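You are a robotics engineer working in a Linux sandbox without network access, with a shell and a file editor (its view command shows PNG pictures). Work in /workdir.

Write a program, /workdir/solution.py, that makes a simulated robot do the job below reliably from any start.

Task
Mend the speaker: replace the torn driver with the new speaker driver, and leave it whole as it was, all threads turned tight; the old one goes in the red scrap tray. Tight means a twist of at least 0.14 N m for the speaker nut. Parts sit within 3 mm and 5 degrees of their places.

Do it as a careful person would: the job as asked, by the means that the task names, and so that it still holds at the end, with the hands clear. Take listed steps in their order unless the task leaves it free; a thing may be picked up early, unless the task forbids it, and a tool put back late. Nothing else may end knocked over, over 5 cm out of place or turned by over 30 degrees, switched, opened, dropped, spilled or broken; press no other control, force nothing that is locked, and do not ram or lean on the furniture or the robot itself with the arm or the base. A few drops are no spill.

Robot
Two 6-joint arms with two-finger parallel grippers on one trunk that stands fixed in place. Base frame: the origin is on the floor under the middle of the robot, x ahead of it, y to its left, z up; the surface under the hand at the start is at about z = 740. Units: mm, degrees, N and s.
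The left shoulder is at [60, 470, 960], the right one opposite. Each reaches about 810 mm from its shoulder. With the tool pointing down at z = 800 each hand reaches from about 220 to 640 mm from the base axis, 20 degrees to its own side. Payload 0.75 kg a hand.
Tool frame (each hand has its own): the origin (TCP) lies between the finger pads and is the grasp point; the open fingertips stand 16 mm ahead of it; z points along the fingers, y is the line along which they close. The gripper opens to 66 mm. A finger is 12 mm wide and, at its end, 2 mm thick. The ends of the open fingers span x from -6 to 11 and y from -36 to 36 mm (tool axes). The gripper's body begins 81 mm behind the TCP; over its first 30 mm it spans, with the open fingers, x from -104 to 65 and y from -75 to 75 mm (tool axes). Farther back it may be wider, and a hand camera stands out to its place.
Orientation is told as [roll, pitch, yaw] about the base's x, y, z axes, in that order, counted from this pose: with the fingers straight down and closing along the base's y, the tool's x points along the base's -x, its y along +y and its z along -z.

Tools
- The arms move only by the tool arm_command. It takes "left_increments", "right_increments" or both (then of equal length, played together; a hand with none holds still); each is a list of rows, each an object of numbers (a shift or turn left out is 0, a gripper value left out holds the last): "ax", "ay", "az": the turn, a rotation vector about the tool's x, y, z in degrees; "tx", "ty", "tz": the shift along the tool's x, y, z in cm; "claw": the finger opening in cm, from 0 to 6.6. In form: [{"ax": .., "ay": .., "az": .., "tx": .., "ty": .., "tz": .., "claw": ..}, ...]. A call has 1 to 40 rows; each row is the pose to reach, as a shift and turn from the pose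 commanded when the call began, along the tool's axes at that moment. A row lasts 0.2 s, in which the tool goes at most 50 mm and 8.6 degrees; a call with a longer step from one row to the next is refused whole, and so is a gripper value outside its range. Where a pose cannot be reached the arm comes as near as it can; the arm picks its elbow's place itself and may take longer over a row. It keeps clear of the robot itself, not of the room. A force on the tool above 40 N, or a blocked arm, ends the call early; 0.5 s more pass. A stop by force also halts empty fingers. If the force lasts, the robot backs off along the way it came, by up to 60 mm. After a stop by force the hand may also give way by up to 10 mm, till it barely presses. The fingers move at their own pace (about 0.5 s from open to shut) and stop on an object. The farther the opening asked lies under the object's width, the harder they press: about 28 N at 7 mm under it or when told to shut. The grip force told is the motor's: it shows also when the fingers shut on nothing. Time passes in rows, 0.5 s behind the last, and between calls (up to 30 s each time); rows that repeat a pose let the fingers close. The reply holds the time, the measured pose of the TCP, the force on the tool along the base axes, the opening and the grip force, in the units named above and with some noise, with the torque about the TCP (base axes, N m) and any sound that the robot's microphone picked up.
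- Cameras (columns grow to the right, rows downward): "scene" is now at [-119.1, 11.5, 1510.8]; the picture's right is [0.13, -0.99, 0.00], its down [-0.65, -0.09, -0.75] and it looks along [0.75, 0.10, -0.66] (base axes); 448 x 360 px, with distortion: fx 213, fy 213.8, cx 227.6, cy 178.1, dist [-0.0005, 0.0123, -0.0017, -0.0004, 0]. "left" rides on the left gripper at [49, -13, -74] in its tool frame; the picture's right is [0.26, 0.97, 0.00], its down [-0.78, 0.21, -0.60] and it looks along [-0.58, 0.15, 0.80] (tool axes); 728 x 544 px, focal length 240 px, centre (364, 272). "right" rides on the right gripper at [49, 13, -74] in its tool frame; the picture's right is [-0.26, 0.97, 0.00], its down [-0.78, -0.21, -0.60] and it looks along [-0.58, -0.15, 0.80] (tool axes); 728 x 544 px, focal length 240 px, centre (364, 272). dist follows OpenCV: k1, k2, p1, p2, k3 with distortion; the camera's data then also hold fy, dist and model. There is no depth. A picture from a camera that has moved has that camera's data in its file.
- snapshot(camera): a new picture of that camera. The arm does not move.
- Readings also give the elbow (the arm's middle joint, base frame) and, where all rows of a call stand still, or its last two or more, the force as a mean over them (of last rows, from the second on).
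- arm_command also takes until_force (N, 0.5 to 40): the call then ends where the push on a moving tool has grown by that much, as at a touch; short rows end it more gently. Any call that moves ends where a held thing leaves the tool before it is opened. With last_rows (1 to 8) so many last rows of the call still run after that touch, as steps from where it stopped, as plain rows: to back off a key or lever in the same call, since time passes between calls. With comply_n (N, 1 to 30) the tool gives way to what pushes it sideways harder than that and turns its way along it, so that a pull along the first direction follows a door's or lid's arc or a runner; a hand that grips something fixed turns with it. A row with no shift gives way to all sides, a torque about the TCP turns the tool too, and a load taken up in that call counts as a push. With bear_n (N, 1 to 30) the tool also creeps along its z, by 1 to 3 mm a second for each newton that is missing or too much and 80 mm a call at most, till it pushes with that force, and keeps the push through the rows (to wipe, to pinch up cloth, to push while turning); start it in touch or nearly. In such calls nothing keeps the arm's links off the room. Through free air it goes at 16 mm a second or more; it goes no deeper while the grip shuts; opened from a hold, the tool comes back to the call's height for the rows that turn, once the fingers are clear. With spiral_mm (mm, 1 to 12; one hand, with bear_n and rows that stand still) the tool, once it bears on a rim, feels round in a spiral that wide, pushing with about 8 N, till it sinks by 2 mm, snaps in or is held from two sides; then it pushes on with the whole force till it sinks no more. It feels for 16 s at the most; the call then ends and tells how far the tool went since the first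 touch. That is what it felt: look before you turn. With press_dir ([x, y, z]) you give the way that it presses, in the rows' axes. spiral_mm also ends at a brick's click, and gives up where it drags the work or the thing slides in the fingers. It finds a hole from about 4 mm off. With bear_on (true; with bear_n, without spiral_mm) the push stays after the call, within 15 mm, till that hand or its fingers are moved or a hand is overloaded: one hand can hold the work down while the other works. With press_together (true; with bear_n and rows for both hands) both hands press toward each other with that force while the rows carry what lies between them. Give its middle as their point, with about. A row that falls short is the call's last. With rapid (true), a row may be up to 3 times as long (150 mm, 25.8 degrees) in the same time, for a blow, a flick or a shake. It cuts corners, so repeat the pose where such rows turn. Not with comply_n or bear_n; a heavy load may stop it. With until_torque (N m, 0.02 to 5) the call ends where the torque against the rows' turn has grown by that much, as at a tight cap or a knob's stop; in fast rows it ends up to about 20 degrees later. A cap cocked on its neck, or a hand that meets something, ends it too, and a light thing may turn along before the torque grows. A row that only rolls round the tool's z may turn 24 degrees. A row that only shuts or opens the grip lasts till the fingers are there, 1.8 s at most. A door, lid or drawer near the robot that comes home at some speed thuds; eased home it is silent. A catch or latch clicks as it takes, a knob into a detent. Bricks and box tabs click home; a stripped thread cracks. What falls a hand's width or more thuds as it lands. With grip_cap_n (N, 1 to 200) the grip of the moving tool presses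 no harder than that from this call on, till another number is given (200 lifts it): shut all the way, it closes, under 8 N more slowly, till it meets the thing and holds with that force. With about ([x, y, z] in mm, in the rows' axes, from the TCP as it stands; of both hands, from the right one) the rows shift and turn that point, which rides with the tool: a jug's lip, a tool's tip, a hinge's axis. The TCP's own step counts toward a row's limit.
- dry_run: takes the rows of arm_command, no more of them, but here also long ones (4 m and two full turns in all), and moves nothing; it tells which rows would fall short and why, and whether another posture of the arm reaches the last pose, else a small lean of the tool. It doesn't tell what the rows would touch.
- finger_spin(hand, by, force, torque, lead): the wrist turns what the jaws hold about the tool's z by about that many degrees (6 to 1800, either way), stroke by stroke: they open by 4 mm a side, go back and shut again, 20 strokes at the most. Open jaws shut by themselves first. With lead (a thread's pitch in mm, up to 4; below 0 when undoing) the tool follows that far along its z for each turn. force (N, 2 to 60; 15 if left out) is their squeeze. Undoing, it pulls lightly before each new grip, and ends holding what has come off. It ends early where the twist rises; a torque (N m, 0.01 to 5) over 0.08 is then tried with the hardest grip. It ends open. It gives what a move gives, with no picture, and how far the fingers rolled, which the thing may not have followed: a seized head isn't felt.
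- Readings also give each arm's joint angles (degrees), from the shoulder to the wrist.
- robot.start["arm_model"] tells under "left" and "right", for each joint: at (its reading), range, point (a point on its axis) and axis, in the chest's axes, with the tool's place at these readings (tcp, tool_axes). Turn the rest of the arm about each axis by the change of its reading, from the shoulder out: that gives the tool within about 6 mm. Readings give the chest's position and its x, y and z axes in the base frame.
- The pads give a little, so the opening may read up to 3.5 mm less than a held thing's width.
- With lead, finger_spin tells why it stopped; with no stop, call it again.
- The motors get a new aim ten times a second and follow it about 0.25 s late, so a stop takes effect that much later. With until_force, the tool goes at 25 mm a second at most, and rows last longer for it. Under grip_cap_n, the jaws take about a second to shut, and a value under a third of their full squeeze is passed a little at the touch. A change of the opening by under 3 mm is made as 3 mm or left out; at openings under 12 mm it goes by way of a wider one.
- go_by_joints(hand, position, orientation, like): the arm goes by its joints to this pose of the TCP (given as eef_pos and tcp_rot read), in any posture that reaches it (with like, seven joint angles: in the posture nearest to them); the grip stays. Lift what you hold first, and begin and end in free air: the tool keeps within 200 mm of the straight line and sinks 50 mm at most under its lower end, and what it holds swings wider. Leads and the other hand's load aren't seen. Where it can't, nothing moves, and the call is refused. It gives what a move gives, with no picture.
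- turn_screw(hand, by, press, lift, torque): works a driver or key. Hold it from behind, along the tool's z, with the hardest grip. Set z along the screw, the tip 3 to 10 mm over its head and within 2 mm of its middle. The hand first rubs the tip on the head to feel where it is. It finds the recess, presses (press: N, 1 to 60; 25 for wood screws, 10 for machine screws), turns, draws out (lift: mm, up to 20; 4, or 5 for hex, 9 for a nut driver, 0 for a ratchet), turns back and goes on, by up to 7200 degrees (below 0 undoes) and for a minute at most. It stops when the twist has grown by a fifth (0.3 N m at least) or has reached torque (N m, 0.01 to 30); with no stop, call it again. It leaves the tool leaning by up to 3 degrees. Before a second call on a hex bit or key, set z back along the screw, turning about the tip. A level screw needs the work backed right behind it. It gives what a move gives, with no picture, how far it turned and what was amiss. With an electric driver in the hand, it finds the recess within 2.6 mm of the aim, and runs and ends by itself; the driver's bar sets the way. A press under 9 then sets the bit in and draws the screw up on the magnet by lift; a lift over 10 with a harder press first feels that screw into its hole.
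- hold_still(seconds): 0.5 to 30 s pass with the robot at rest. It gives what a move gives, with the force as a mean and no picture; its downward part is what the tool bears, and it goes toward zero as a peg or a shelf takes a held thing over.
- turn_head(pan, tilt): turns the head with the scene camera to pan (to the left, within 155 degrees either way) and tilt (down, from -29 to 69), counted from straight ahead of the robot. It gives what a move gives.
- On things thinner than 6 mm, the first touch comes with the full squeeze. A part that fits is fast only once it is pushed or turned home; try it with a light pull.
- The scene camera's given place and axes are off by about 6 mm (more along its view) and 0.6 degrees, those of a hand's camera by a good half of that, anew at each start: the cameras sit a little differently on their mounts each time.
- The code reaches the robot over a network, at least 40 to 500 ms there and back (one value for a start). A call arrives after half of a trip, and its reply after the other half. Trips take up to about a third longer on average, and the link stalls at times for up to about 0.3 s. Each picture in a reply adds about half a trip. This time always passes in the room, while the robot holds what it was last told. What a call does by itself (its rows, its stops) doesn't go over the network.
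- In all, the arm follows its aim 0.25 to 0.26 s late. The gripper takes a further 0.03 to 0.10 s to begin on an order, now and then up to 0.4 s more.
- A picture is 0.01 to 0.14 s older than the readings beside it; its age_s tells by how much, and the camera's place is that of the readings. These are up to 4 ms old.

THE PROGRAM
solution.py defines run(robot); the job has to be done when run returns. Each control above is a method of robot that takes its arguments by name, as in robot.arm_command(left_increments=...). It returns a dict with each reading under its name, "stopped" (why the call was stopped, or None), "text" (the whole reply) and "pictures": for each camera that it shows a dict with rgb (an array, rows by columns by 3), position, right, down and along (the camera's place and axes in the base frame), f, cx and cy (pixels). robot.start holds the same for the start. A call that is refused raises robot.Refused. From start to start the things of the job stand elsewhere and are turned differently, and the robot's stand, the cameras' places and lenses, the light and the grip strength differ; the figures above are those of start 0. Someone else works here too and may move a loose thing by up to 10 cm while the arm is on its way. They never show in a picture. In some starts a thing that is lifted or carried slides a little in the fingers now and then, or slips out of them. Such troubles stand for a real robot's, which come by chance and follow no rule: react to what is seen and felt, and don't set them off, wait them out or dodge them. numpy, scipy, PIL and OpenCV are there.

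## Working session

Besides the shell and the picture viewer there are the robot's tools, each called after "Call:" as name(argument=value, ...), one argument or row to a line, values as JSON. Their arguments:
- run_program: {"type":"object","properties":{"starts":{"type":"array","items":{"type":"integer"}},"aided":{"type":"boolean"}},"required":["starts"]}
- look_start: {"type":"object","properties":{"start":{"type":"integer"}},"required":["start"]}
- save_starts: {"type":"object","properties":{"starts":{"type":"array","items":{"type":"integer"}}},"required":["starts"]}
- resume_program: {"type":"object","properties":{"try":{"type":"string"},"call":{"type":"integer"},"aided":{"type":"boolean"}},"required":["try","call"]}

Start 0 reads:
time: 0.0
left_eef_pos: [425.5, 324.7, 1028.9]
left_tcp_rot: [0.5, 1.1, -0.2]
left_force: [-0.6, 0.6, 0.4]
left_ft_torque: [0.03, -0.04, 0.0]
left_grip_width: 66.1
left_grasp_force: 0.1
left_joint angles: [21.7, 7.5, 0.0, 86.5, 0.0, 87.2, 21.5]
left_elbow: [150.8, 433.9, 1249.7]
right_eef_pos: [348.7, -46.1, 1023.8]
right_tcp_rot: [-1.1, 0.8, 0.4]
right_force: [0.4, -0.5, -0.2]
right_ft_torque: [-0.02, 0.01, 0.01]
right_grip_width: 66.1
right_grasp_force: 0.1
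right_joint angles: [55.7, 35.4, 0.0, 44.3, 0.0, 101.6, 55.3]
right_elbow: [185.0, -286.0, 1169.9]
chest position: [0.1, 0.2, 960.0]
chest axes: [[1.0, 0.0, 0.0], [0.0, 1.0, 0.0], [0.0, 0.0, 1.0]]
head pan, tilt: [7.5, 41.1]
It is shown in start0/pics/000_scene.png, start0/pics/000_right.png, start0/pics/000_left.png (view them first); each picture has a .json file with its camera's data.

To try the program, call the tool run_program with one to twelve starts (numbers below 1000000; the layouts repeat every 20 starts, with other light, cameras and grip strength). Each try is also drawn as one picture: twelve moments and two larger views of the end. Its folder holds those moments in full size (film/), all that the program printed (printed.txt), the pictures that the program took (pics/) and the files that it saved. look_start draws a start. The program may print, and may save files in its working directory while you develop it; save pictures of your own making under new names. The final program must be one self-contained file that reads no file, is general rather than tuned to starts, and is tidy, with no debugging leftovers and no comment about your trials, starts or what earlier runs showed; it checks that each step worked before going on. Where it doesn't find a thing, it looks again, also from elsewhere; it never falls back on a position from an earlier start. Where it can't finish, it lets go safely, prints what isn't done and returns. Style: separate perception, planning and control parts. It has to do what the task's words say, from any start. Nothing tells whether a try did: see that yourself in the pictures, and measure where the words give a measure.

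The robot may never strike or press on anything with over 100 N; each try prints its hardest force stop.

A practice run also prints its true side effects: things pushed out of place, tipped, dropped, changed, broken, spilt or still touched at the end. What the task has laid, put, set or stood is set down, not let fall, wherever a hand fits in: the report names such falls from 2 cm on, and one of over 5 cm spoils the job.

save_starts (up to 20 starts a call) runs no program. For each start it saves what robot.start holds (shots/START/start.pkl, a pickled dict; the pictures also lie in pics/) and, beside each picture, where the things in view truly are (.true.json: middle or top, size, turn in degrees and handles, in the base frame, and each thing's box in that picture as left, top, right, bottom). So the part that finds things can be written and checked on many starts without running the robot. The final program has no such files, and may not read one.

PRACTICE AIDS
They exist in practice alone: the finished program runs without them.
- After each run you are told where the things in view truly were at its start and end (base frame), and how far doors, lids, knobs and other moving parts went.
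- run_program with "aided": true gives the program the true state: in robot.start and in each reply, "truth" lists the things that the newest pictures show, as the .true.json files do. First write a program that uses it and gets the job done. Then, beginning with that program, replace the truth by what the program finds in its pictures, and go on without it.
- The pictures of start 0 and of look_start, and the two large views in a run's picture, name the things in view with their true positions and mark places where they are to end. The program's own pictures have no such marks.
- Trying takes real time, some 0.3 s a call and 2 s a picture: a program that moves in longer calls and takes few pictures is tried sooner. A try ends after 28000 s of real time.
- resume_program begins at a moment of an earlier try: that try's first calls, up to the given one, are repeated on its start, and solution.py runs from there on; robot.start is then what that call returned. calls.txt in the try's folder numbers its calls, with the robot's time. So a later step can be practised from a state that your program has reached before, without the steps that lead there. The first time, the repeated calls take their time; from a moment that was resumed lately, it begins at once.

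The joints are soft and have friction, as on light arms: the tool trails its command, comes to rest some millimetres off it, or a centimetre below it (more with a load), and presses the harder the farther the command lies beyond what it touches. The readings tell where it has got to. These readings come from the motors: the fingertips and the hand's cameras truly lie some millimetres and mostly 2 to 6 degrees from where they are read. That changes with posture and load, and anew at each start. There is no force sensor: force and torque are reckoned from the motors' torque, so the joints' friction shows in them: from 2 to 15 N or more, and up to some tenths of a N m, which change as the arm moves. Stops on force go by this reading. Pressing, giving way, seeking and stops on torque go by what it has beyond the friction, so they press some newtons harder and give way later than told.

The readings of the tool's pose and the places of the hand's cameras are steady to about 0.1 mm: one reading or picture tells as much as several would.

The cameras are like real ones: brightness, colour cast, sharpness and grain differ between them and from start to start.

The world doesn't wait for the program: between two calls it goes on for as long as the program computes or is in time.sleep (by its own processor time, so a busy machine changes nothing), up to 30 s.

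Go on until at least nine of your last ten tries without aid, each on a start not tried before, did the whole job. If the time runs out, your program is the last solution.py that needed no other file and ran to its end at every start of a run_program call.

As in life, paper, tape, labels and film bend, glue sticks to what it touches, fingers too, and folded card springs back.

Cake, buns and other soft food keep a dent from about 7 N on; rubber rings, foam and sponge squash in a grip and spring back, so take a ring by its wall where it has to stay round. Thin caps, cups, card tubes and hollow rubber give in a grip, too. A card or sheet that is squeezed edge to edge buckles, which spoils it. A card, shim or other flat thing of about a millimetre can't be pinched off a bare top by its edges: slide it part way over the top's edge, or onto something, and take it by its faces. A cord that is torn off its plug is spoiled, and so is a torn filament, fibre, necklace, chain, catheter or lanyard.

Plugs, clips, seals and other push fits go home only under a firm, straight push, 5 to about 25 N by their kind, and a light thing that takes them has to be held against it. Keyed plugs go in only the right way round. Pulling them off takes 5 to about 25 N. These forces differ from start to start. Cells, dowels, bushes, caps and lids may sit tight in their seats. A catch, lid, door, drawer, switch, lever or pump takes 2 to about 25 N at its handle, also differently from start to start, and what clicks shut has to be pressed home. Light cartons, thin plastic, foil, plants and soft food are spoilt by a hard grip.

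```bash
cd /workdir; ls -laR . | head -50; cat start0/pics/*.json; nproc; free -g; python3 -c "import cv2,scipy,numpy,sys;print(cv2.__version__,scipy.__version__,numpy.__version__,sys.version)"; pip list 2>/dev/null
```

```text
.:
total 16
drwxr-xr-x  4 agent agent 4096 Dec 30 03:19 .
drwxr-xr-x 22 root  root  4096 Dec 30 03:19 ..
drwxr-xr-x  2 agent agent 4096 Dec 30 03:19 pics
drwxr-xr-x  3 agent agent 4096 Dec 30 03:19 start0

./pics:
total 8
drwxr-xr-x 2 agent agent 4096 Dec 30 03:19 .
drwxr-xr-x 4 agent agent 4096 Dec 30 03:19 ..

./start0:
total 12
drwxr-xr-x 3 agent agent 4096 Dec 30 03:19 .
drwxr-xr-x 4 agent agent 4096 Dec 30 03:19 ..
drwxr-xr-x 2 agent agent 4096 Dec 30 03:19 pics

./start0/pics:
total 1156
drwxr-xr-x 2 agent agent   4096 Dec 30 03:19 .
drwxr-xr-x 3 agent agent   4096 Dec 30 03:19 ..
-rw-r--r-- 1 agent agent    195 Jan  1  1970 000_left.json
-rw-r--r-- 1 agent agent 449237 Jan  1  1970 000_left.png
-rw-r--r-- 1 agent agent    198 Jan  1  1970 000_right.json
-rw-r--r-- 1 agent agent 477460 Jan  1  1970 000_right.png
-rw-r--r-- 1 agent agent    276 Jan  1  1970 000_scene.json
-rw-r--r-- 1 agent agent 230444 Jan  1  1970 000_scene.png
{"position": [378.1, 312.0, 1104.2], "right": [-0.2524, 0.9675, 0.0125], "down": [0.7867, 0.1977, 0.5848], "along": [0.5634, 0.1574, -0.8111], "f": 240.3, "cx": 364.0, "cy": 272.0, "age_s": 0.02}{"position": [301.1, -32.9, 1097.4], "right": [0.2495, 0.9681, -0.0222], "down": [0.7842, -0.1887, 0.5911], "along": [0.5681, -0.1649, -0.8063], "f": 240.3, "cx": 364.0, "cy": 272.0, "age_s": 0.013}{"position": [-119.1, 11.5, 1510.8], "right": [0.1305, -0.9914, 0.0], "down": [-0.6516, -0.0858, -0.7537], "along": [0.7473, 0.0984, -0.6572], "f": 213.0, "cx": 227.6, "cy": 178.1, "fy": 213.8, "dist": [-0.0005, 0.0123, -0.0017, -0.0004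, 0], "model": "radial", "age_s": 0.027}2
               total        used        free      shared  buff/cache   available
Mem:               3           0           3           0           0           3
Swap:              0           0           0
4.12.0 1.16.1 2.3.5 3.13.15 (main, Aug  5 2026, 12:25:43) [GCC 15.3.0]
```

View /workdir/start0/pics/000_scene.png

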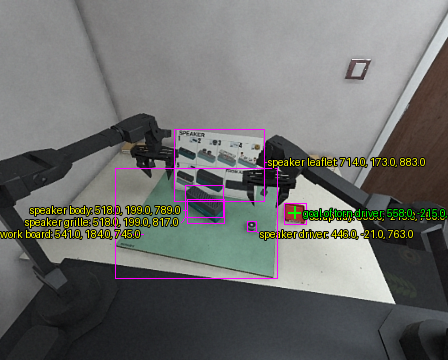

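View /workdir/start0/pics/000_right.png

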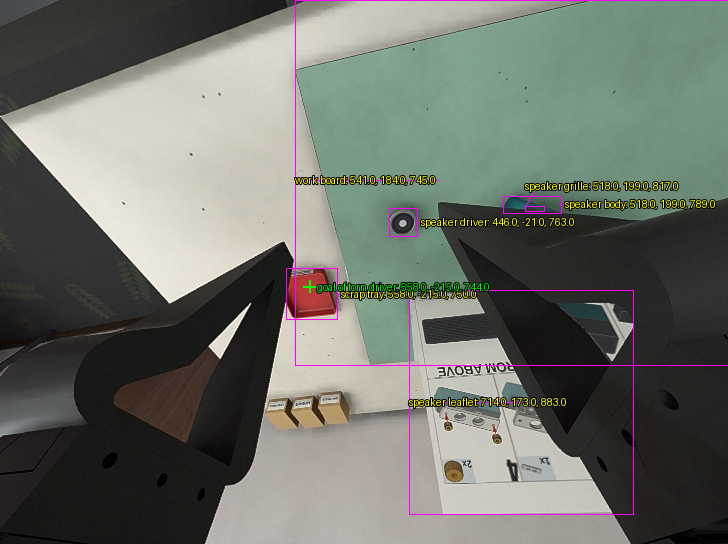

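View /workdir/start0/pics/000_left.png

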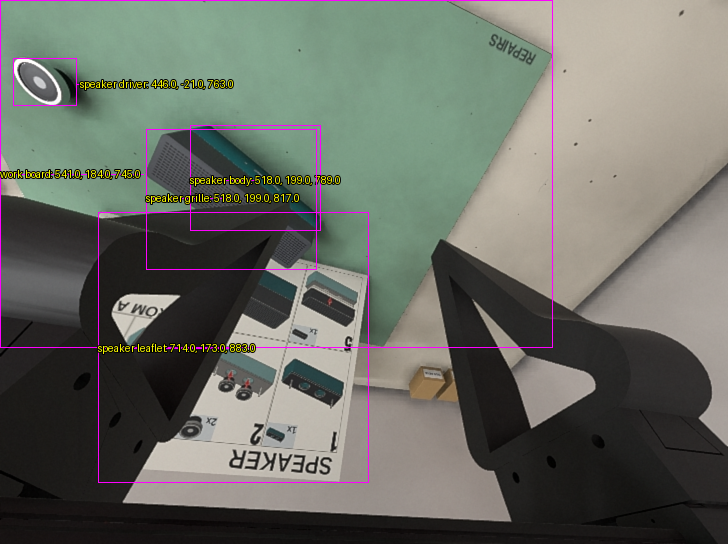

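Call:
save_starts(
  starts=[0,1,2,3,4,5,6,7,8,9,10,11,12,13,14,15,16,17,18,19],
)

```text
shots/0: start.pkl, pics/000_scene.true.json, pics/000_right.true.json, pics/000_left.true.json
shots/1: start.pkl, pics/000_scene.true.json, pics/000_right.true.json, pics/000_left.true.json
shots/2: start.pkl, pics/000_scene.true.json, pics/000_right.true.json, pics/000_left.true.json
shots/3: start.pkl, pics/000_scene.true.json, pics/000_right.true.json, pics/000_left.true.json
shots/4: start.pkl, pics/000_scene.true.json, pics/000_right.true.json, pics/000_left.true.json
shots/5: start.pkl, pics/000_scene.true.json, pics/000_right.true.json, pics/000_left.true.json
shots/6: start.pkl, pics/000_scene.true.json, pics/000_right.true.json, pics/000_left.true.json
shots/7: start.pkl, pics/000_scene.true.json, pics/000_right.true.json, pics/000_left.true.json
shots/8: start.pkl, pics/000_scene.true.json, pics/000_right.true.json, pics/000_left.true.json
shots/9: start.pkl, pics/000_scene.true.json, pics/000_right.true.json, pics/000_left.true.json
shots/10: start.pkl, pics/000_scene.true.json, pics/000_right.true.json, pics/000_left.true.json
shots/11: start.pkl, pics/000_scene.true.json, pics/000_right.true.json, pics/000_left.true.json
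shots/12: start.pkl, pics/000_scene.true.json, pics/000_right.true.json, pics/000_left.true.json
shots/13: start.pkl, pics/000_scene.true.json, pics/000_right.true.json, pics/000_left.true.json
shots/14: start.pkl, pics/000_scene.true.json, pics/000_right.true.json, pics/000_left.true.json
shots/15: start.pkl, pics/000_scene.true.json, pics/000_right.true.json, pics/000_left.true.json
shots/16: start.pkl, pics/000_scene.true.json, pics/000_right.true.json, pics/000_left.true.json
shots/17: start.pkl, pics/000_scene.true.json, pics/000_right.true.json, pics/000_left.true.json
shots/18: start.pkl, pics/000_scene.true.json, pics/000_right.true.json, pics/000_left.true.json
shots/19: start.pkl, pics/000_scene.true.json, pics/000_right.true.json, pics/000_left.true.json
```

Call:
look_start(
  start=1,
)

```text
time: 0.0
left_eef_pos: [354.3, 411.7, 1076.9]
left_tcp_rot: [0.3, 1.0, 0.0]
left_force: [-0.3, -0.1, 0.0]
left_ft_torque: [0.0, -0.05, 0.01]
left_grip_width: 66.0
left_grasp_force: 0.0
left_joint angles: [11.3, -10.4, 0.0, 98.4, -0.1, 93.2, 11.2]
left_elbow: [63.8, 468.9, 1265.8]
right_eef_pos: [284.1, 39.2, 976.0]
right_tcp_rot: [-1.3, 0.6, 0.5]
right_force: [-0.1, -0.6, 0.5]
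right_ft_torque: [0.04, -0.01, -0.01]
right_grip_width: 66.0
right_grasp_force: 0.0
right_joint angles: [66.2, 50.8, 0.0, 25.3, 0.1, 105.4, 65.7]
right_elbow: [168.9, -223.1, 1104.1]
chest position: [-0.2, 0.1, 959.9]
chest axes: [[1.0, 0.0004, 0.0], [-0.0004, 1.0, 0.0], [0.0, 0.0, 1.0]]
head pan, tilt: [17.5, 52.7]
pictures: runs/002_start1/pics/000_scene.png, runs/002_start1/pics/000_right.png, runs/002_start1/pics/000_left.png
```

```bash
cd /workdir; ls shots/0 shots/0/pics; cat shots/0/pics/000_scene.true.json; echo; cat shots/0/pics/000_left.true.json; echo; python3 -c "
import pickle
s=pickle.load(open('shots/0/start.pkl','rb'))
for k,v in s.items():
    if k=='pictures':
        for c,p in v.items(): print(c,{a:(b if a!='rgb' else b.shape) for a,b in p.items()})
    else: print(repr(k),v)
"
```

```text
shots/0:
pics
start.pkl

shots/0/pics:
000_left.json
000_left.png
000_left.true.json
000_right.json
000_right.png
000_right.true.json
000_scene.json
000_scene.png
000_scene.true.json
{"time_s": 0.0, "things": [{"name": "speaker body", "centre": [518.0, 199.0, 789.0], "size": [180.0, 56.0, 79.0], "yaw": -121.0, "tilt": 0, "foot_top_z": [750.0, 829.0], "box": [187, 199, 224, 223]}, {"name": "speaker driver", "centre": [446.0, -21.0, 763.0], "size": [40.0, 40.0, 26.0], "yaw": 27.0, "tilt": 0, "foot_top_z": [750.0, 776.0], "box": [247, 221, 256, 231]}, {"name": "speaker grille", "centre": [518.0, 199.0, 817.0], "size": [180.0, 56.0, 42.0], "yaw": -121.0, "tilt": 0, "foot_top_z": [796.0, 838.0], "box": [185, 185, 223, 217]}, {"name": "red scrap tray", "top": [558.0, -215.0, 744.0], "size": [80.0, 90.0], "yaw": -94.0}, {"name": "work board", "centre": [541.0, 184.0, 745.0], "size": [630.0, 550.0, 10.0], "yaw": -94.0, "tilt": 0, "foot_top_z": [740.0, 750.0], "box": [115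, 168, 277, 278]}, {"name": "speaker leaflet", "centre": [714.0, 173.0, 883.0], "size": [420.0, 193.0, 265.0], "yaw": -94.0, "tilt": 0, "foot_top_z": [750.0, 1015.0], "box": [174, 129, 264, 201]}, {"name": "scrap tray", "centre": [558.0, -215.0, 750.0], "size": [90.0, 100.0, 20.0], "yaw": -94.0, "tilt": 0, "foot_top_z": [740.0, 760.0], "box": [284, 203, 306, 224]}]}
{"time_s": 0.0, "things": [{"name": "speaker body", "centre": [518.0, 199.0, 789.0], "size": [180.0, 56.0, 79.0], "yaw": -121.0, "tilt": 0, "foot_top_z": [750.0, 829.0], "box": [190, 125, 320, 230]}, {"name": "speaker driver", "centre": [446.0, -21.0, 763.0], "size": [40.0, 40.0, 26.0], "yaw": 27.0, "tilt": 0, "foot_top_z": [750.0, 776.0], "box": [13, 58, 76, 105]}, {"name": "speaker grille", "centre": [518.0, 199.0, 817.0], "size": [180.0, 56.0, 42.0], "yaw": -121.0, "tilt": 0, "foot_top_z": [796.0, 838.0], "box": [146, 129, 316, 269]}, {"name": "red scrap tray", "top": [558.0, -215.0, 744.0], "size": [80.0, 90.0], "yaw": -94.0}, {"name": "work board", "centre": [541.0, 184.0, 745.0], "size": [630.0, 550.0, 10.0], "yaw": -94.0, "tilt": 0, "foot_top_z": [740.0, 750.0], "box": [0, 0, 552, 347]}, {"name": "speaker leaflet", "centre": [714.0, 173.0, 883.0], "size": [420.0, 193.0, 265.0], "yaw": -94.0, "tilt": 0, "foot_top_z": [750.0, 1015.0], "box": [98, 212, 368, 482]}, {"name": "scrap tray", "centre": [558.0, -215.0, 750.0], "size": [90.0, 100.0, 20.0], "yaw": -94.0, "tilt": 0, "foot_top_z": [740.0, 760.0]}]}
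'stopped' None
'text' time: 0.0
left_eef_pos: [425.5, 324.7, 1028.9]
left_tcp_rot: [0.5, 1.1, -0.2]
left_force: [-0.6, 0.6, 0.4]
left_ft_torque: [0.03, -0.04, 0.0]
left_grip_width: 66.1
left_grasp_force: 0.1
left_joint angles: [21.7, 7.5, 0.0, 86.5, 0.0, 87.2, 21.5]
left_elbow: [150.8, 433.9, 1249.7]
right_eef_pos: [348.7, -46.1, 1023.8]
right_tcp_rot: [-1.1, 0.8, 0.4]
right_force: [0.4, -0.5, -0.2]
right_ft_torque: [-0.02, 0.01, 0.01]
right_grip_width: 66.1
right_grasp_force: 0.1
right_joint angles: [55.7, 35.4, 0.0, 44.3, 0.0, 101.6, 55.3]
right_elbow: [185.0, -286.0, 1169.9]
chest position: [0.1, 0.2, 960.0]
chest axes: [[1.0, 0.0, 0.0], [0.0, 1.0, 0.0], [0.0, 0.0, 1.0]]
head pan, tilt: [7.5, 41.1]
'time' 0.0
'left_eef_pos' [425.5, 324.7, 1028.9]
'left_tcp_rot' [0.5, 1.1, -0.2]
'left_force' [-0.6, 0.6, 0.4]
'left_ft_torque' [0.03, -0.04, 0.0]
'left_grip_width' 66.1
'left_grasp_force' 0.1
'left_joint angles' [21.7, 7.5, 0.0, 86.5, 0.0, 87.2, 21.5]
'left_elbow' [150.8, 433.9, 1249.7]
'right_eef_pos' [348.7, -46.1, 1023.8]
'right_tcp_rot' [-1.1, 0.8, 0.4]
'right_force' [0.4, -0.5, -0.2]
'right_ft_torque' [-0.02, 0.01, 0.01]
'right_grip_width' 66.1
'right_grasp_force' 0.1
'right_joint angles' [55.7, 35.4, 0.0, 44.3, 0.0, 101.6, 55.3]
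'right_elbow' [185.0, -286.0, 1169.9]
'chest position' [0.1, 0.2, 960.0]
'chest axes' [[1.0, 0.0, 0.0], [0.0, 1.0, 0.0], [0.0, 0.0, 1.0]]
'head pan, tilt' [7.5, 41.1]
scene {'position': array([-119.1,   11.5, 1510.8]), 'right': array([ 0.1305, -0.9914,  0.    ]), 'down': array([-0.6516, -0.0858, -0.7537]), 'along': array([ 0.7473,  0.0984, -0.6572]), 'f': 213.0, 'cx': 227.6, 'cy': 178.1, 'fy': 213.8, 'dist': array([-0.0005,  0.0123, -0.0017, -0.0004,  0.    ]), 'model': 'radial', 'age_s': 0.027, 'rgb': (360, 448, 3)}
right {'position': array([ 301.1,  -32.9, 1097.4]), 'right': array([ 0.2495,  0.9681, -0.0222]), 'down': array([ 0.7842, -0.1887,  0.5911]), 'along': array([ 0.5681, -0.1649, -0.8063]), 'f': 240.3, 'cx': 364.0, 'cy': 272.0, 'age_s': 0.013, 'rgb': (544, 728, 3)}
left {'position': array([ 378.1,  312. , 1104.2]), 'right': array([-0.2524,  0.9675,  0.0125]), 'down': array([0.7867, 0.1977, 0.5848]), 'along': array([ 0.5634,  0.1574, -0.8111]), 'f': 240.3, 'cx': 364.0, 'cy': 272.0, 'age_s': 0.02, 'rgb': (544, 728, 3)}
'arm_model' {'left': {'at': [21.71, 7.49, 0.01, 86.53, -0.03, 87.2, 21.48], 'range': [[-175.0, 175.0], [-104.0, 70.0], [0.0, 0.0], [2.0, 178.0], [-175.0, 175.0], [-105.0, 126.0], [-175.0, 175.0]], 'point': [[60.0, 470.0, -48.1], [60.0, 470.0, 0.0], [60.0, 470.0, 0.0], [151.2, 433.7, 289.7], [336.5, 359.9, 275.7], [429.2, 323.0, 268.7], [427.2, 323.9, 163.9]], 'axis': [[0.0, 0.0, -1.0], [0.3699, 0.9291, 0.0], [0.0, 0.0, 0.0], [0.3699, 0.9291, 0.0], [-0.9268, 0.369, 0.07], [0.3699, 0.9291, 0.0004], [0.0196, -0.0083, 0.9998]], 'slides': [False, False, False, False, False, False, False], 'tcp': [425.4, 324.7, 69.0], 'tool_axes': [[-0.9998, 0.0031, 0.0188], [0.0033, 1.0, 0.0082], [-0.0188, 0.0083, -0.9998]]}, 'right': {'at': [55.73, 35.43, 0.0, 44.33, 0.05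, 101.64, 55.3], 'range': [[-175.0, 175.0], [-104.0, 70.0], [0.0, 0.0], [2.0, 178.0], [-175.0, 175.0], [-105.0, 126.0], [-175.0, 175.0]], 'point': [[60.0, -470.0, -48.0], [60.0, -470.0, 0.0], [60.0, -470.0, 0.0], [185.3, -286.2, 209.9], [296.1, -123.6, 245.5], [351.5, -42.2, 263.3], [350.0, -44.3, 158.6]], 'axis': [[0.0, 0.0, 1.0], [-0.8264, 0.5631, 0.0], [0.0, 0.0, 0.0], [-0.8264, 0.5631, 0.0], [0.5541, 0.8132, 0.1779], [-0.8265, 0.563, 0.0008], [-0.0144, -0.0197, -0.9997]], 'slides': [False, False, False, False, False, False, False], 'tcp': [348.7, -46.2, 63.6], 'tool_axes': [[-0.9999, -0.0068, 0.0137], [-0.0071, 0.9998, -0.0196], [-0.0136, -0.0197, -0.9997]]}}
```

```bash
cd /workdir; python3 -c "
import json
for i in range(20):
    d={}
    for c in ['scene','left','right']:
        t=json.load(open(f'shots/{i}/pics/000_{c}.true.json'))
        print(i,c,t) if i==1 and c=='scene' else None
"
python3 -c "
import cv2,numpy as np
ims=[cv2.imread(f'shots/{i}/pics/000_scene.png') for i in range(20)]
print([i.shape for i in ims])
for k in range(2):
    rows=[np.hstack(ims[k*10+r*4:k*10+r*4+4]) for r in range(2)]
rows=[np.hstack(ims[r*4:r*4+4]) for r in range(5)]
cv2.imwrite('pics/all_scene.png',np.vstack(rows))
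"
```

```text
1 scene {'time_s': 0.0, 'things': [{'name': 'speaker body', 'centre': [492.0, 384.0, 789.0], 'size': [180.0, 56.0, 79.0], 'yaw': -72.0, 'tilt': 0, 'foot_top_z': [750.0, 829.0], 'box': [170, 148, 213, 158]}, {'name': 'speaker driver', 'centre': [509.0, 171.0, 763.0], 'size': [40.0, 40.0, 26.0], 'yaw': 33.0, 'tilt': 0, 'foot_top_z': [750.0, 776.0], 'box': [234, 153, 244, 163]}, {'name': 'speaker grille', 'centre': [492.0, 384.0, 817.0], 'size': [180.0, 56.0, 42.0], 'yaw': -72.0, 'tilt': 0, 'foot_top_z': [796.0, 838.0], 'box': [168, 134, 212, 150]}, {'name': 'red scrap tray', 'top': [565.0, -197.0, 744.0], 'size': [80.0, 90.0], 'yaw': -117.0}, {'name': 'work board', 'centre': [542.0, 226.0, 745.0], 'size': [630.0, 550.0, 10.0], 'yaw': -91.0, 'tilt': 0, 'foot_top_z': [740.0, 750.0], 'box': [136, 105, 302, 228]}, {'name': 'scrap tray', 'centre': [565.0, -197.0, 750.0], 'size': [90.0, 100.0, 20.0], 'yaw': -117.0, 'tilt': 0, 'foot_top_z': [740.0, 760.0], 'box': [310, 165, 335, 184]}]}
[(360, 448, 3), (360, 448, 3), (360, 448, 3), (360, 448, 3), (360, 448, 3), (360, 448, 3), (360, 448, 3), (360, 448, 3), (360, 448, 3), (360, 448, 3), (360, 448, 3), (360, 448, 3), (360, 448, 3), (360, 448, 3), (360, 448, 3), (360, 448, 3), (360, 448, 3), (360, 448, 3), (360, 448, 3), (360, 448, 3)]
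```

View /workdir/pics/all_scene.png

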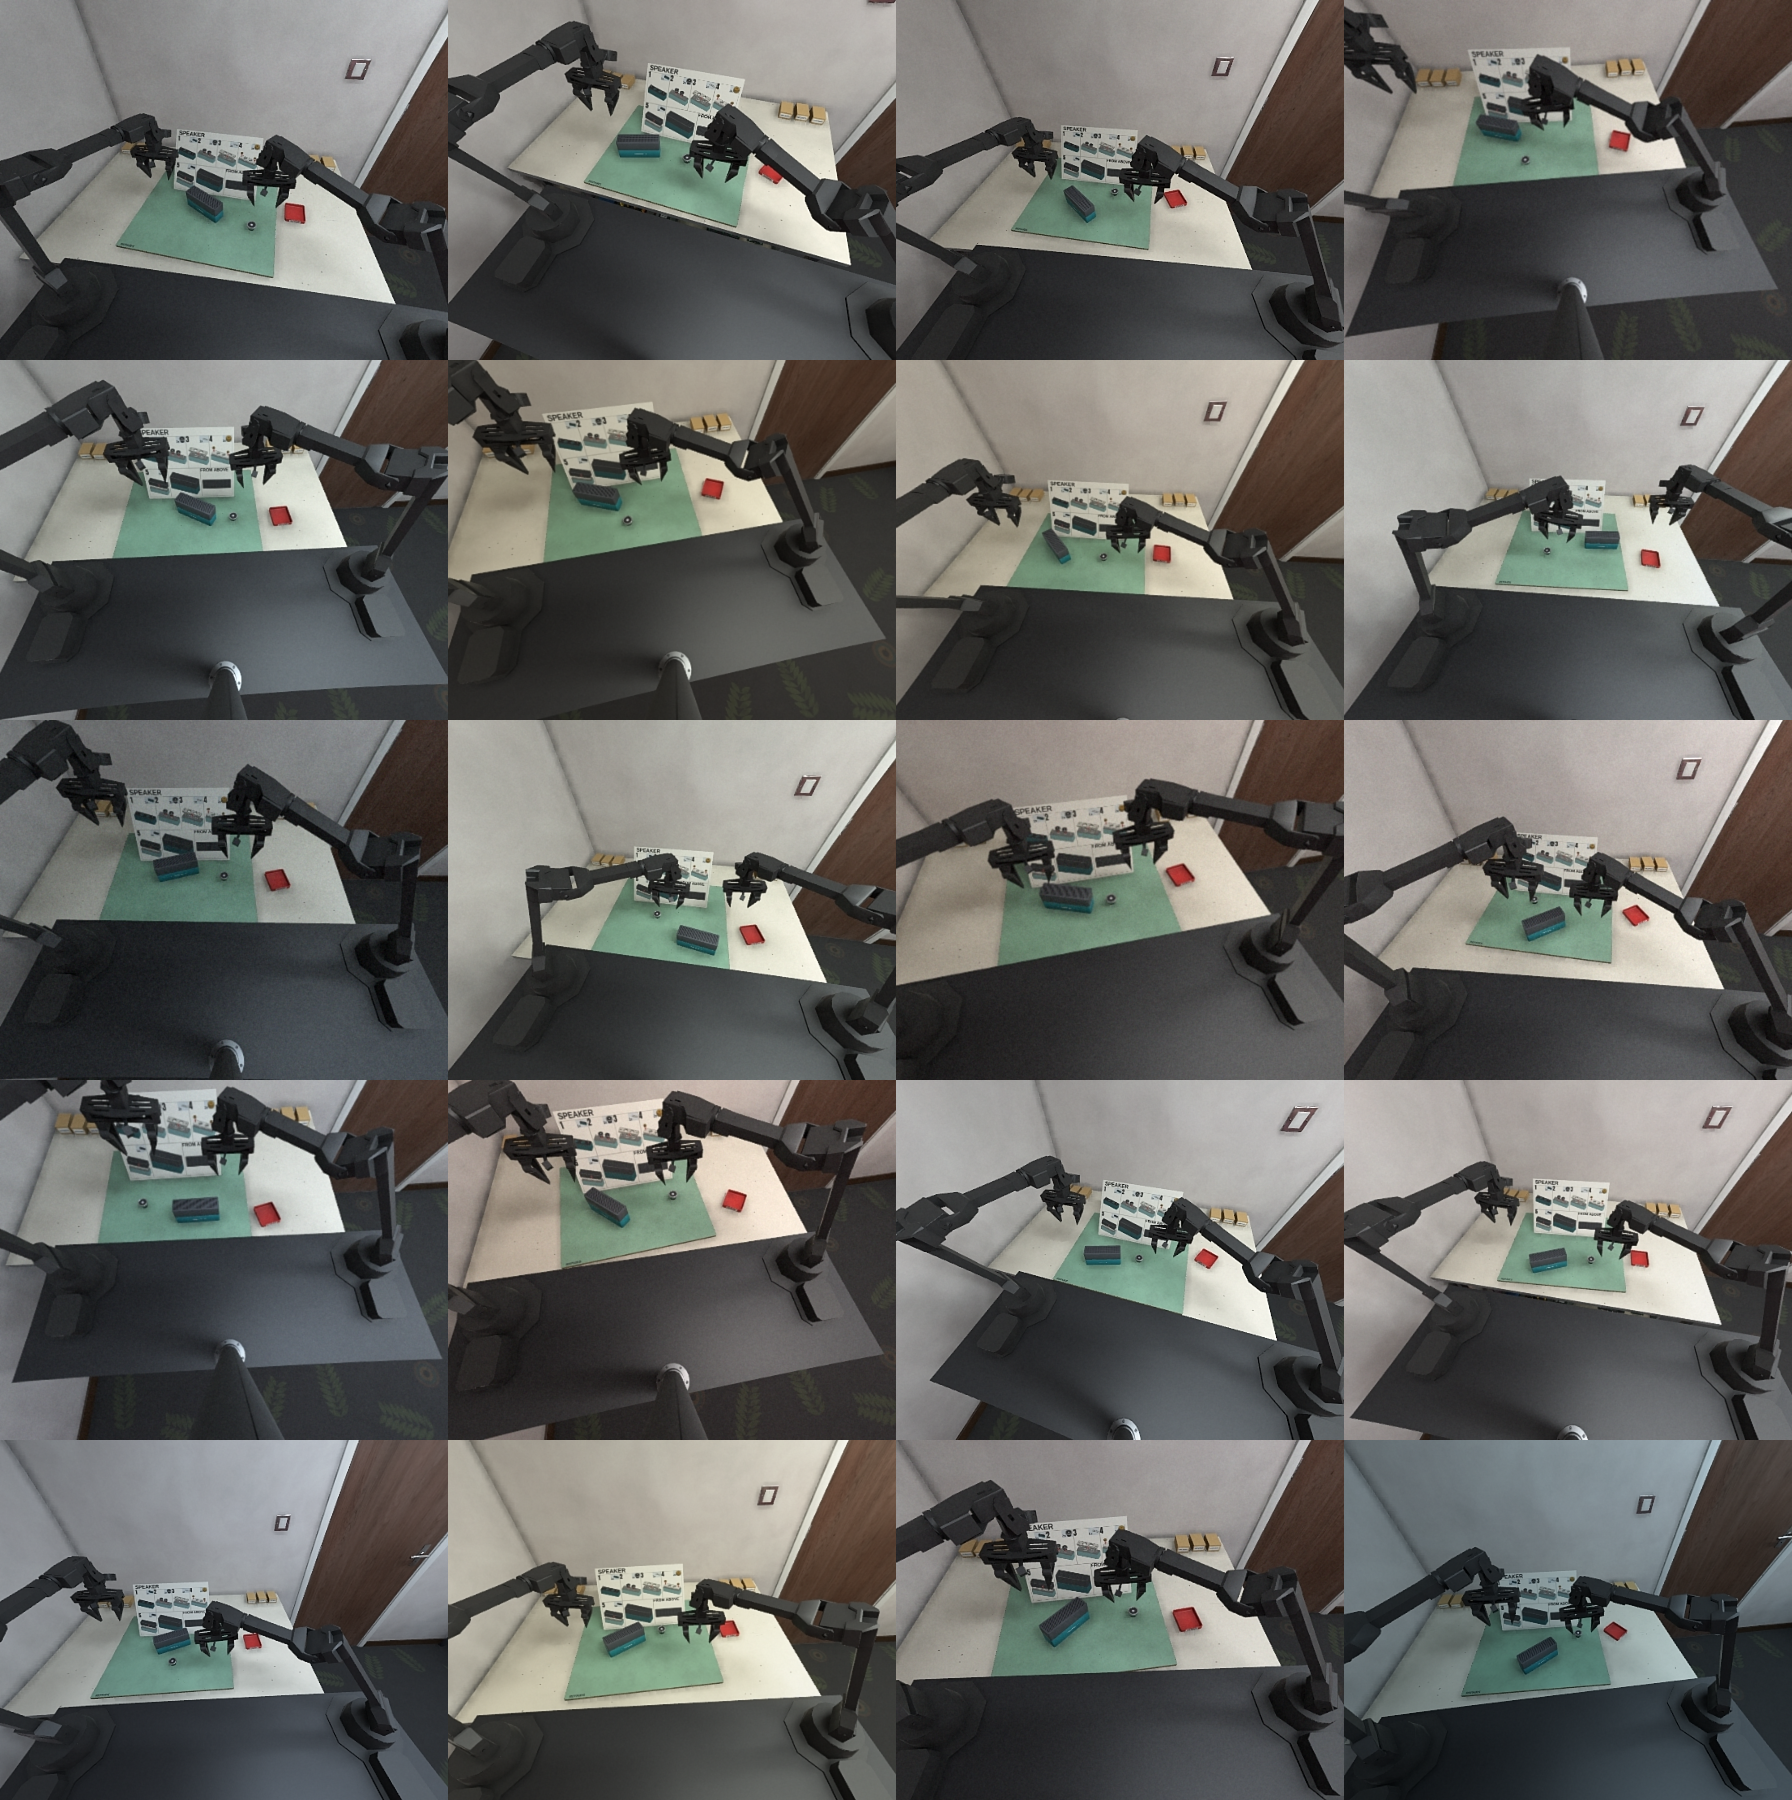

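```bash
cd /workdir; python3 -c "
import json,pickle
for i in range(20):
    d={}
    for c in ['scene','left','right']:
        for t in json.load(open(f'shots/{i}/pics/000_{c}.true.json'))['things']:
            d[t['name']]=t
    s=pickle.load(open(f'shots/{i}/start.pkl','rb'))
    print(i,'L',s['left_eef_pos'],'R',s['right_eef_pos'],s['head pan, tilt'])
    for n,t in sorted(d.items()):
        if n in ('speaker grille','red scrap tray'): continue
        print('    ',n,t.get('centre'),t['size'],t['yaw'])
"
```

```text
0 L [425.5, 324.7, 1028.9] R [348.7, -46.1, 1023.8] [7.5, 41.1]
     scrap tray [558.0, -215.0, 750.0] [90.0, 100.0, 20.0] -94.0
     speaker body [518.0, 199.0, 789.0] [180.0, 56.0, 79.0] -121.0
     speaker driver [446.0, -21.0, 763.0] [40.0, 40.0, 26.0] 27.0
     speaker leaflet [714.0, 173.0, 883.0] [420.0, 193.0, 265.0] -94.0
     work board [541.0, 184.0, 745.0] [630.0, 550.0, 10.0] -94.0
1 L [354.3, 411.7, 1076.9] R [284.1, 39.2, 976.0] [17.5, 52.7]
     scrap tray [565.0, -197.0, 750.0] [90.0, 100.0, 20.0] -117.0
     speaker body [492.0, 384.0, 789.0] [180.0, 56.0, 79.0] -72.0
     speaker driver [509.0, 171.0, 763.0] [40.0, 40.0, 26.0] 33.0
     work board [542.0, 226.0, 745.0] [630.0, 550.0, 10.0] -91.0
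2 L [376.2, 364.0, 1033.9] R [287.0, -17.4, 1039.2] [5.1, 43.6]
     scrap tray [547.0, -194.0, 750.0] [90.0, 100.0, 20.0] -71.0
     speaker body [437.0, 280.0, 789.0] [180.0, 56.0, 79.0] -131.0
     speaker driver [552.0, 124.0, 763.0] [40.0, 40.0, 26.0] -155.0
     speaker leaflet [724.0, 233.0, 883.0] [420.0, 193.0, 265.0] -93.0
     work board [551.0, 243.0, 745.0] [630.0, 550.0, 10.0] -93.0
3 L [380.6, 452.3, 1096.1] R [285.8, 18.8, 1002.0] [-5.2, 64.0]
     scrap tray [390.0, -284.0, 750.0] [90.0, 100.0, 20.0] -111.0
     speaker body [476.0, 279.0, 789.0] [180.0, 56.0, 79.0] -107.0
     speaker driver [308.0, 161.0, 763.0] [40.0, 40.0, 26.0] -125.0
     speaker leaflet [637.0, 141.0, 883.0] [420.0, 193.0, 265.0] -92.0
     work board [463.0, 148.0, 745.0] [630.0, 550.0, 10.0] -92.0
4 L [300.5, 187.7, 1095.3] R [330.5, -122.5, 1035.5] [-4.1, 60.1]
     scrap tray [398.0, -292.0, 750.0] [90.0, 100.0, 20.0] -86.0
     speaker body [422.0, 101.0, 789.0] [180.0, 56.0, 79.0] -120.0
     speaker driver [393.0, -67.0, 763.0] [40.0, 40.0, 26.0] -46.0
     speaker leaflet [626.0, 128.0, 883.0] [420.0, 193.0, 265.0] -91.0
     work board [452.0, 130.0, 745.0] [630.0, 550.0, 10.0] -91.0
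5 L [327.0, 261.3, 1090.9] R [349.9, -21.9, 976.4] [-10.5, 62.1]
     scrap tray [452.0, -304.0, 750.0] [90.0, 100.0, 20.0] -117.0
     speaker body [462.0, 209.0, 789.0] [180.0, 56.0, 79.0] -113.0
     speaker driver [336.0, 98.0, 763.0] [40.0, 40.0, 26.0] 37.0
     speaker leaflet [652.0, 128.0, 883.0] [420.0, 193.0, 265.0] -89.0
     work board [479.0, 125.0, 745.0] [630.0, 550.0, 10.0] -89.0
6 L [313.3, 444.2, 1064.7] R [286.2, 12.2, 976.8] [3.8, 48.3]
     scrap tray [444.0, -163.0, 750.0] [90.0, 100.0, 20.0] -95.0
     speaker body [428.0, 383.0, 789.0] [180.0, 56.0, 79.0] -137.0
     speaker driver [392.0, 137.0, 763.0] [40.0, 40.0, 26.0] 125.0
     speaker leaflet [621.0, 236.0, 883.0] [420.0, 193.0, 265.0] -91.0
     work board [448.0, 240.0, 745.0] [630.0, 550.0, 10.0] -91.0
7 L [276.7, 84.7, 1058.9] R [429.0, -309.1, 1030.2] [4.7, 47.4]
     scrap tray [450.0, -361.0, 750.0] [90.0, 100.0, 20.0] -98.0
     speaker body [521.0, -102.0, 789.0] [180.0, 56.0, 79.0] -87.0
     speaker driver [445.0, 188.0, 763.0] [40.0, 40.0, 26.0] 90.0
     work board [527.0, 99.0, 745.0] [630.0, 550.0, 10.0] -89.0
8 L [356.5, 342.8, 1109.2] R [286.2, -28.8, 1061.1] [1.1, 57.8]
     scrap tray [427.0, -215.0, 750.0] [90.0, 100.0, 20.0] -76.0
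     speaker body [456.0, 229.0, 789.0] [180.0, 56.0, 79.0] -72.0
     speaker driver [430.0, 22.0, 763.0] [40.0, 40.0, 26.0] -41.0
     speaker leaflet [627.0, 211.0, 883.0] [420.0, 193.0, 265.0] -88.0
     work board [454.0, 206.0, 745.0] [630.0, 550.0, 10.0] -88.0
9 L [337.7, 104.4, 978.1] R [381.9, -166.8, 978.6] [8.2, 46.3]
     scrap tray [404.0, -289.0, 750.0] [90.0, 100.0, 20.0] -74.0
     speaker body [308.0, -23.0, 789.0] [180.0, 56.0, 79.0] -100.0
     speaker driver [451.0, 195.0, 763.0] [40.0, 40.0, 26.0] 68.0
     speaker leaflet [641.0, 144.0, 883.0] [420.0, 193.0, 265.0] -90.0
     work board [468.0, 144.0, 745.0] [630.0, 550.0, 10.0] -90.0
10 L [325.1, 139.1, 1009.4] R [315.5, -159.2, 1028.1] [-11.3, 52.9]
     scrap tray [475.0, -382.0, 750.0] [90.0, 100.0, 20.0] -80.0
     speaker body [410.0, 86.0, 789.0] [180.0, 56.0, 79.0] -110.0
     speaker driver [394.0, -73.0, 763.0] [40.0, 40.0, 26.0] 132.0
     speaker leaflet [621.0, 19.0, 883.0] [420.0, 193.0, 265.0] -90.0
     work board [447.0, 18.0, 745.0] [630.0, 550.0, 10.0] -90.0
11 L [292.3, 200.2, 1099.9] R [350.8, -11.1, 976.1] [4.2, 44.8]
     scrap tray [544.0, -235.0, 750.0] [90.0, 100.0, 20.0] -60.0
     speaker body [429.0, 184.0, 789.0] [180.0, 56.0, 79.0] -58.0
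     speaker driver [598.0, 269.0, 763.0] [40.0, 40.0, 26.0] 142.0
     work board [585.0, 189.0, 745.0] [630.0, 550.0, 10.0] -94.0
12 L [291.5, 202.7, 1109.5] R [350.2, -25.1, 976.9] [-2.0, 68.8]
     scrap tray [322.0, -188.0, 750.0] [90.0, 100.0, 20.0] -74.0
     speaker body [326.0, 106.0, 789.0] [180.0, 56.0, 79.0] -88.0
     speaker driver [393.0, 342.0, 763.0] [40.0, 40.0, 26.0] -19.0
     speaker leaflet [635.0, 213.0, 883.0] [420.0, 193.0, 265.0] -88.0
     work board [461.0, 208.0, 745.0] [630.0, 550.0, 10.0] -88.0
13 L [348.9, 231.1, 1057.0] R [338.2, -98.2, 1014.6] [-9.6, 63.6]
     scrap tray [436.0, -394.0, 750.0] [90.0, 100.0, 20.0] -122.0
     speaker body [448.0, 166.0, 789.0] [180.0, 56.0, 79.0] -133.0
     speaker driver [498.0, -118.0, 763.0] [40.0, 40.0, 26.0] -148.0
     speaker leaflet [695.0, 81.0, 883.0] [420.0, 193.0, 265.0] -86.0
     work board [521.0, 68.0, 745.0] [630.0, 550.0, 10.0] -86.0
14 L [330.4, 375.3, 1059.6] R [350.7, -7.5, 976.2] [16.1, 52.2]
     scrap tray [566.0, -235.0, 750.0] [90.0, 100.0, 20.0] -117.0
     speaker body [399.0, 286.0, 789.0] [180.0, 56.0, 79.0] -73.0
     speaker driver [452.0, 108.0, 763.0] [40.0, 40.0, 26.0] 46.0
     speaker leaflet [669.0, 175.0, 883.0] [420.0, 193.0, 265.0] -90.0
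     work board [495.0, 175.0, 745.0] [630.0, 550.0, 10.0] -90.0
15 L [383.6, 382.6, 1045.6] R [346.8, -55.8, 977.0] [9.8, 50.2]
     scrap tray [545.0, -238.0, 750.0] [90.0, 100.0, 20.0] -90.0
     speaker body [412.0, 229.0, 789.0] [180.0, 56.0, 79.0] -65.0
     speaker driver [476.0, 20.0, 763.0] [40.0, 40.0, 26.0] -113.0
     work board [577.0, 169.0, 745.0] [630.0, 550.0, 10.0] -86.0
16 L [387.0, 409.4, 1086.8] R [286.4, 14.3, 976.0] [-2.5, 41.2]
     scrap tray [532.0, -178.0, 750.0] [90.0, 100.0, 20.0] -85.0
     speaker body [519.0, 265.0, 789.0] [180.0, 56.0, 79.0] -69.0
     speaker driver [402.0, 249.0, 763.0] [40.0, 40.0, 26.0] -121.0
     speaker leaflet [700.0, 272.0, 883.0] [420.0, 193.0, 265.0] -89.0
     work board [526.0, 268.0, 745.0] [630.0, 550.0, 10.0] -89.0
17 L [403.9, 302.2, 1008.7] R [334.1, -113.0, 978.7] [-3.5, 43.5]
     scrap tray [589.0, -324.0, 750.0] [90.0, 100.0, 20.0] -87.0
     speaker body [507.0, 185.0, 789.0] [180.0, 56.0, 79.0] -58.0
     speaker driver [583.0, 17.0, 763.0] [40.0, 40.0, 26.0] -85.0
     speaker leaflet [720.0, 108.0, 883.0] [420.0, 193.0, 265.0] -86.0
     work board [547.0, 97.0, 745.0] [630.0, 550.0, 10.0] -86.0
18 L [291.8, 201.6, 1098.1] R [349.2, -29.1, 976.0] [-2.1, 52.2]
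     scrap tray [427.0, -270.0, 750.0] [90.0, 100.0, 20.0] -81.0
     speaker body [402.0, 194.0, 789.0] [180.0, 56.0, 79.0] -43.0
     speaker driver [459.0, -58.0, 763.0] [40.0, 40.0, 26.0] -66.0
     speaker leaflet [651.0, 160.0, 883.0] [420.0, 193.0, 265.0] -84.0
     work board [478.0, 143.0, 745.0] [630.0, 550.0, 10.0] -84.0
19 L [314.1, 163.0, 1100.9] R [336.9, -100.9, 1002.6] [-6.4, 43.9]
     scrap tray [530.0, -321.0, 750.0] [90.0, 100.0, 20.0] -54.0
     speaker body [390.0, 91.0, 789.0] [180.0, 56.0, 79.0] -59.0
     speaker driver [522.0, -113.0, 763.0] [40.0, 40.0, 26.0] -22.0
     speaker leaflet [695.0, 82.0, 883.0] [420.0, 193.0, 265.0] -92.0
     work board [522.0, 89.0, 745.0] [630.0, 550.0, 10.0] -92.0
```

```bash
mkdir -p /workdir/dev && cd /workdir && cat > dev/base.py <<'EOF'
import numpy as np, cv2, pickle
from scipy.spatial.transform import Rotation as Rot
R0=np.diag([-1.,1.,-1.])
def rpy2R(r): return Rot.from_euler('xyz',r,degrees=True).as_matrix()@R0
def R2rpy(R): return Rot.from_matrix(R@R0).as_euler('xyz',degrees=True)
class Arm:
    def __init__(s,robot,hand,rep=None):
        s.r=robot;s.h=hand;s.last=rep or robot.start
        s.p=np.array(s.last[hand+'_eef_pos'],float);s.R=rpy2R(s.last[hand+'_tcp_rot'])
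    def meas(s):
        return np.array(s.last[s.h+'_eef_pos'],float),rpy2R(s.last[s.h+'_tcp_rot'])
    def rows(s,p,R,step=30,astep=7,claw=None,hold=0):
        d=s.R.T@(np.array(p)-s.p); rv=Rot.from_matrix(s.R.T@R).as_rotvec(degrees=True)
        n=int(max(1,np.ceil(np.linalg.norm(d)/step),np.ceil(np.linalg.norm(rv)/astep)))
        rows=[]
        for k in list(range(1,n+1))+[n]*hold:
            f=k/n
            row=dict(tx=d[0]*f/10,ty=d[1]*f/10,tz=d[2]*f/10,ax=rv[0]*f,ay=rv[1]*f,az=rv[2]*f)
            if claw is not None: row['claw']=claw/10
            rows.append({a:float(b) for a,b in row.items()})
        return rows
    def move(s,p,R=None,step=30,astep=7,claw=None,hold=0,**kw):
        R=s.R if R is None else R
        rows=s.rows(p,R,step,astep,claw,hold)
        s.last=s.r.arm_command(**{s.h+'_increments':rows},**kw)
        s.p=np.array(p,float);s.R=R
        return s.last
    def show(s,tag=''):
        l=s.last;h=s.h
        print(tag,'t',l['time'],'cmd',s.p.round(1),R2rpy(s.R).round(1),'meas',l[h+'_eef_pos'],l[h+'_tcp_rot'],'F',l[h+'_force'],'T',l[h+'_ft_torque'],'w',l[h+'_grip_width'],l[h+'_grasp_force'],'stop',l['stopped'])
def truth(rep,name):
    return [t for t in rep['truth'] if t['name']==name]
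EOF
cat > dev/e1.py <<'EOF'
def run(robot):
    print(robot.start['truth'])
    L=Arm(robot,'left');Rr=Arm(robot,'right')
    r=Rr.move([330,-250,1020],rpy2R([0,0,0]));Rr.show()
    print(r.keys());print(r['text']);print(r['pictures'].keys())
    L.move([450,200,980],rpy2R([0,-35,0]),hold=2);L.show()
    r=robot.snapshot(camera='left');print(r.keys(),r['text'])
    L.move([560,270,960],rpy2R([0,-35,0]),hold=2);L.show();robot.snapshot(camera='left')
    L.move([560,170,960],rpy2R([0,-35,0]),hold=2);L.show();robot.snapshot(camera='left')
    L.move([560,70,960],rpy2R([0,-35,0]),hold=2);L.show();robot.snapshot(camera='left')
    L.move([500,200,960],rpy2R([0,0,-31]),hold=2);L.show();robot.snapshot(camera='left')
    L.move([518,199,900],rpy2R([0,0,-31]),hold=2);L.show();robot.snapshot(camera='left')
    L.move([518,199,900],rpy2R([0,0,59]),hold=2);L.show();r=robot.snapshot(camera='left')
    print(r['truth'])
EOF
cat dev/base.py dev/e1.py > solution.py
```

```text
(no output)
```

Call:
run_program(
  starts=[0],
  aided=true,
)

```text
start 0: the program ran to its end; ended at 22 s after 15 calls; force stops 0; side effects: none; picture: runs/003_start0/film.png
truly, at the start (base frame, mm): speaker body middle [518.0, 199.0, 789.0], turned -121.0 degrees; speaker driver middle [446.0, -21.0, 763.0], turned 27.0 degrees; speaker grille middle [518.0, 199.0, 817.0], turned -121.0 degrees; red scrap tray top [558.0, -215.0, 744.0], turned -94.0 degrees; work board middle [541.0, 184.0, 745.0], turned -94.0 degrees; speaker leaflet middle [714.0, 173.0, 883.0], turned -94.0 degrees; scrap tray middle [558.0, -215.0, 750.0], turned -94.0 degrees
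truly, at the end (base frame, mm): speaker body middle [518.0, 199.0, 789.0], turned -121.0 degrees; speaker driver middle [446.0, -21.0, 763.0], turned 27.0 degrees; speaker grille middle [518.0, 199.0, 817.0], turned -121.0 degrees; red scrap tray top [558.0, -215.0, 744.0], turned -94.0 degrees; work board middle [541.0, 184.0, 745.0], turned -94.0 degrees; speaker leaflet middle [714.0, 173.0, 883.0], turned -94.0 degrees; scrap tray middle [558.0, -215.0, 750.0], turned -94.0 degrees
3.9, 4.5, 0.3]
right_ft_torque: [-0.05, 0.0, -0.04]
right_grip_width: 66.1
right_grasp_force: 0.1
right_joint angles: [39.3, -1.2, 0.0, 99.3, 0.3, 81.9, 39.5]
right_elbow: [101.1, -435.9, 1260.9]
right joints allow a turn about the tool's z of: [130.0, -210.0]
chest position: [0.1, 0.2, 960.0]
chest axes: [[1.0, 0.0, 0.0], [0.0, 1.0, 0.0], [0.0, 0.0, 1.0]]
head pan, tilt: [7.5, 41.1]
dict_keys([])
 t 4.5 cmd [450. 200. 980.] [  0. -35.   0.] meas [451.4, 201.6, 985.0] [0.0, -35.6, 0.2] F [1.2, -0.4, 2.2] T [0.08, 0.08, 0.0] w 66.1 0.2 stop None
dict_keys(['stopped', 'text', 'taken', 'truth', 'pictures']) taken
 t 7.2 cmd [560. 270. 960.] [  0. -35.   0.] meas [557.7, 270.9, 959.0] [0.1, -34.8, 0.3] F [-5.5, 1.9, -0.7] T [0.0, 0.04, 0.09] w 66.1 0.1 stop None
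 t 9.7 cmd [560. 170. 960.] [  0. -35.   0.] meas [558.0, 170.8, 958.9] [0.5, -34.8, -0.3] F [-4.9, 4.4, -0.4] T [-0.08, -0.01, -0.09] w 66.1 0.2 stop None
 t 12.1 cmd [560.  70. 960.] [  0. -35.   0.] meas [560.0, 72.0, 959.4] [0.7, -35.1, -0.3] F [-6.3, 8.0, -1.1] T [-0.01, -0.07, 0.0] w 66.1 0.0 stop None
 t 15.1 cmd [500. 200. 960.] [  0.   0. -31.] meas [500.9, 197.6, 951.2] [0.2, 0.9, -31.0] F [7.8, -5.1, 0.4] T [-0.02, -0.07, 0.11] w 66.1 0.1 stop None
 t 17.4 cmd [518. 199. 900.] [  0.   0. -31.] meas [518.4, 196.7, 904.8] [0.2, -0.4, -31.1] F [0.5, -0.8, 2.4] T [0.09, 0.02, 0.07] w 66.1 0.1 stop None
 t 21.6 cmd [518. 199. 900.] [ 0.  0. 59.] meas [518.3, 197.1, 901.2] [-0.2, -0.2, 58.4] F [-0.2, -1.0, 1.0] T [0.04, 0.04, -0.05] w 66.1 0.0 stop None
[{'name': 'speaker body', 'centre': [518.0, 199.0, 789.0], 'size': [180.0, 56.0, 79.0], 'yaw': -121.0, 'tilt': 0, 'foot_top_z': [750.0, 829.0]}, {'name': 'speaker driver', 'centre': [446.0, -21.0, 763.0], 'size': [40.0, 40.0, 26.0], 'yaw': 27.0, 'tilt': 0, 'foot_top_z': [750.0, 776.0]}, {'name': 'speaker grille', 'centre': [518.0, 199.0, 817.0], 'size': [180.0, 56.0, 42.0], 'yaw': -121.0, 'tilt': 0, 'foot_top_z': [796.0, 838.0]}, {'name': 'red scrap tray', 'top': [558.0, -215.0, 744.0], 'size': [80.0, 90.0], 'yaw': -94.0}, {'name': 'work board', 'centre': [541.0, 184.0, 745.0], 'size': [630.0, 550.0, 10.0], 'yaw': -94.0, 'tilt': 0, 'foot_top_z': [740.0, 750.0]}, {'name': 'speaker leaflet', 'centre': [714.0, 173.0, 883.0], 'size': [420.0, 193.0, 265.0], 'yaw': -94.0, 'tilt': 0, 'foot_top_z': [750.0, 1015.0]}, {'name': 'scrap tray', 'centre': [558.0, -215.0, 750.0], 'size': [90.0, 100.0, 20.0], 'yaw': -94.0, 'tilt': 0, 'foot_top_z': [740.0, 760.0]}]
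```

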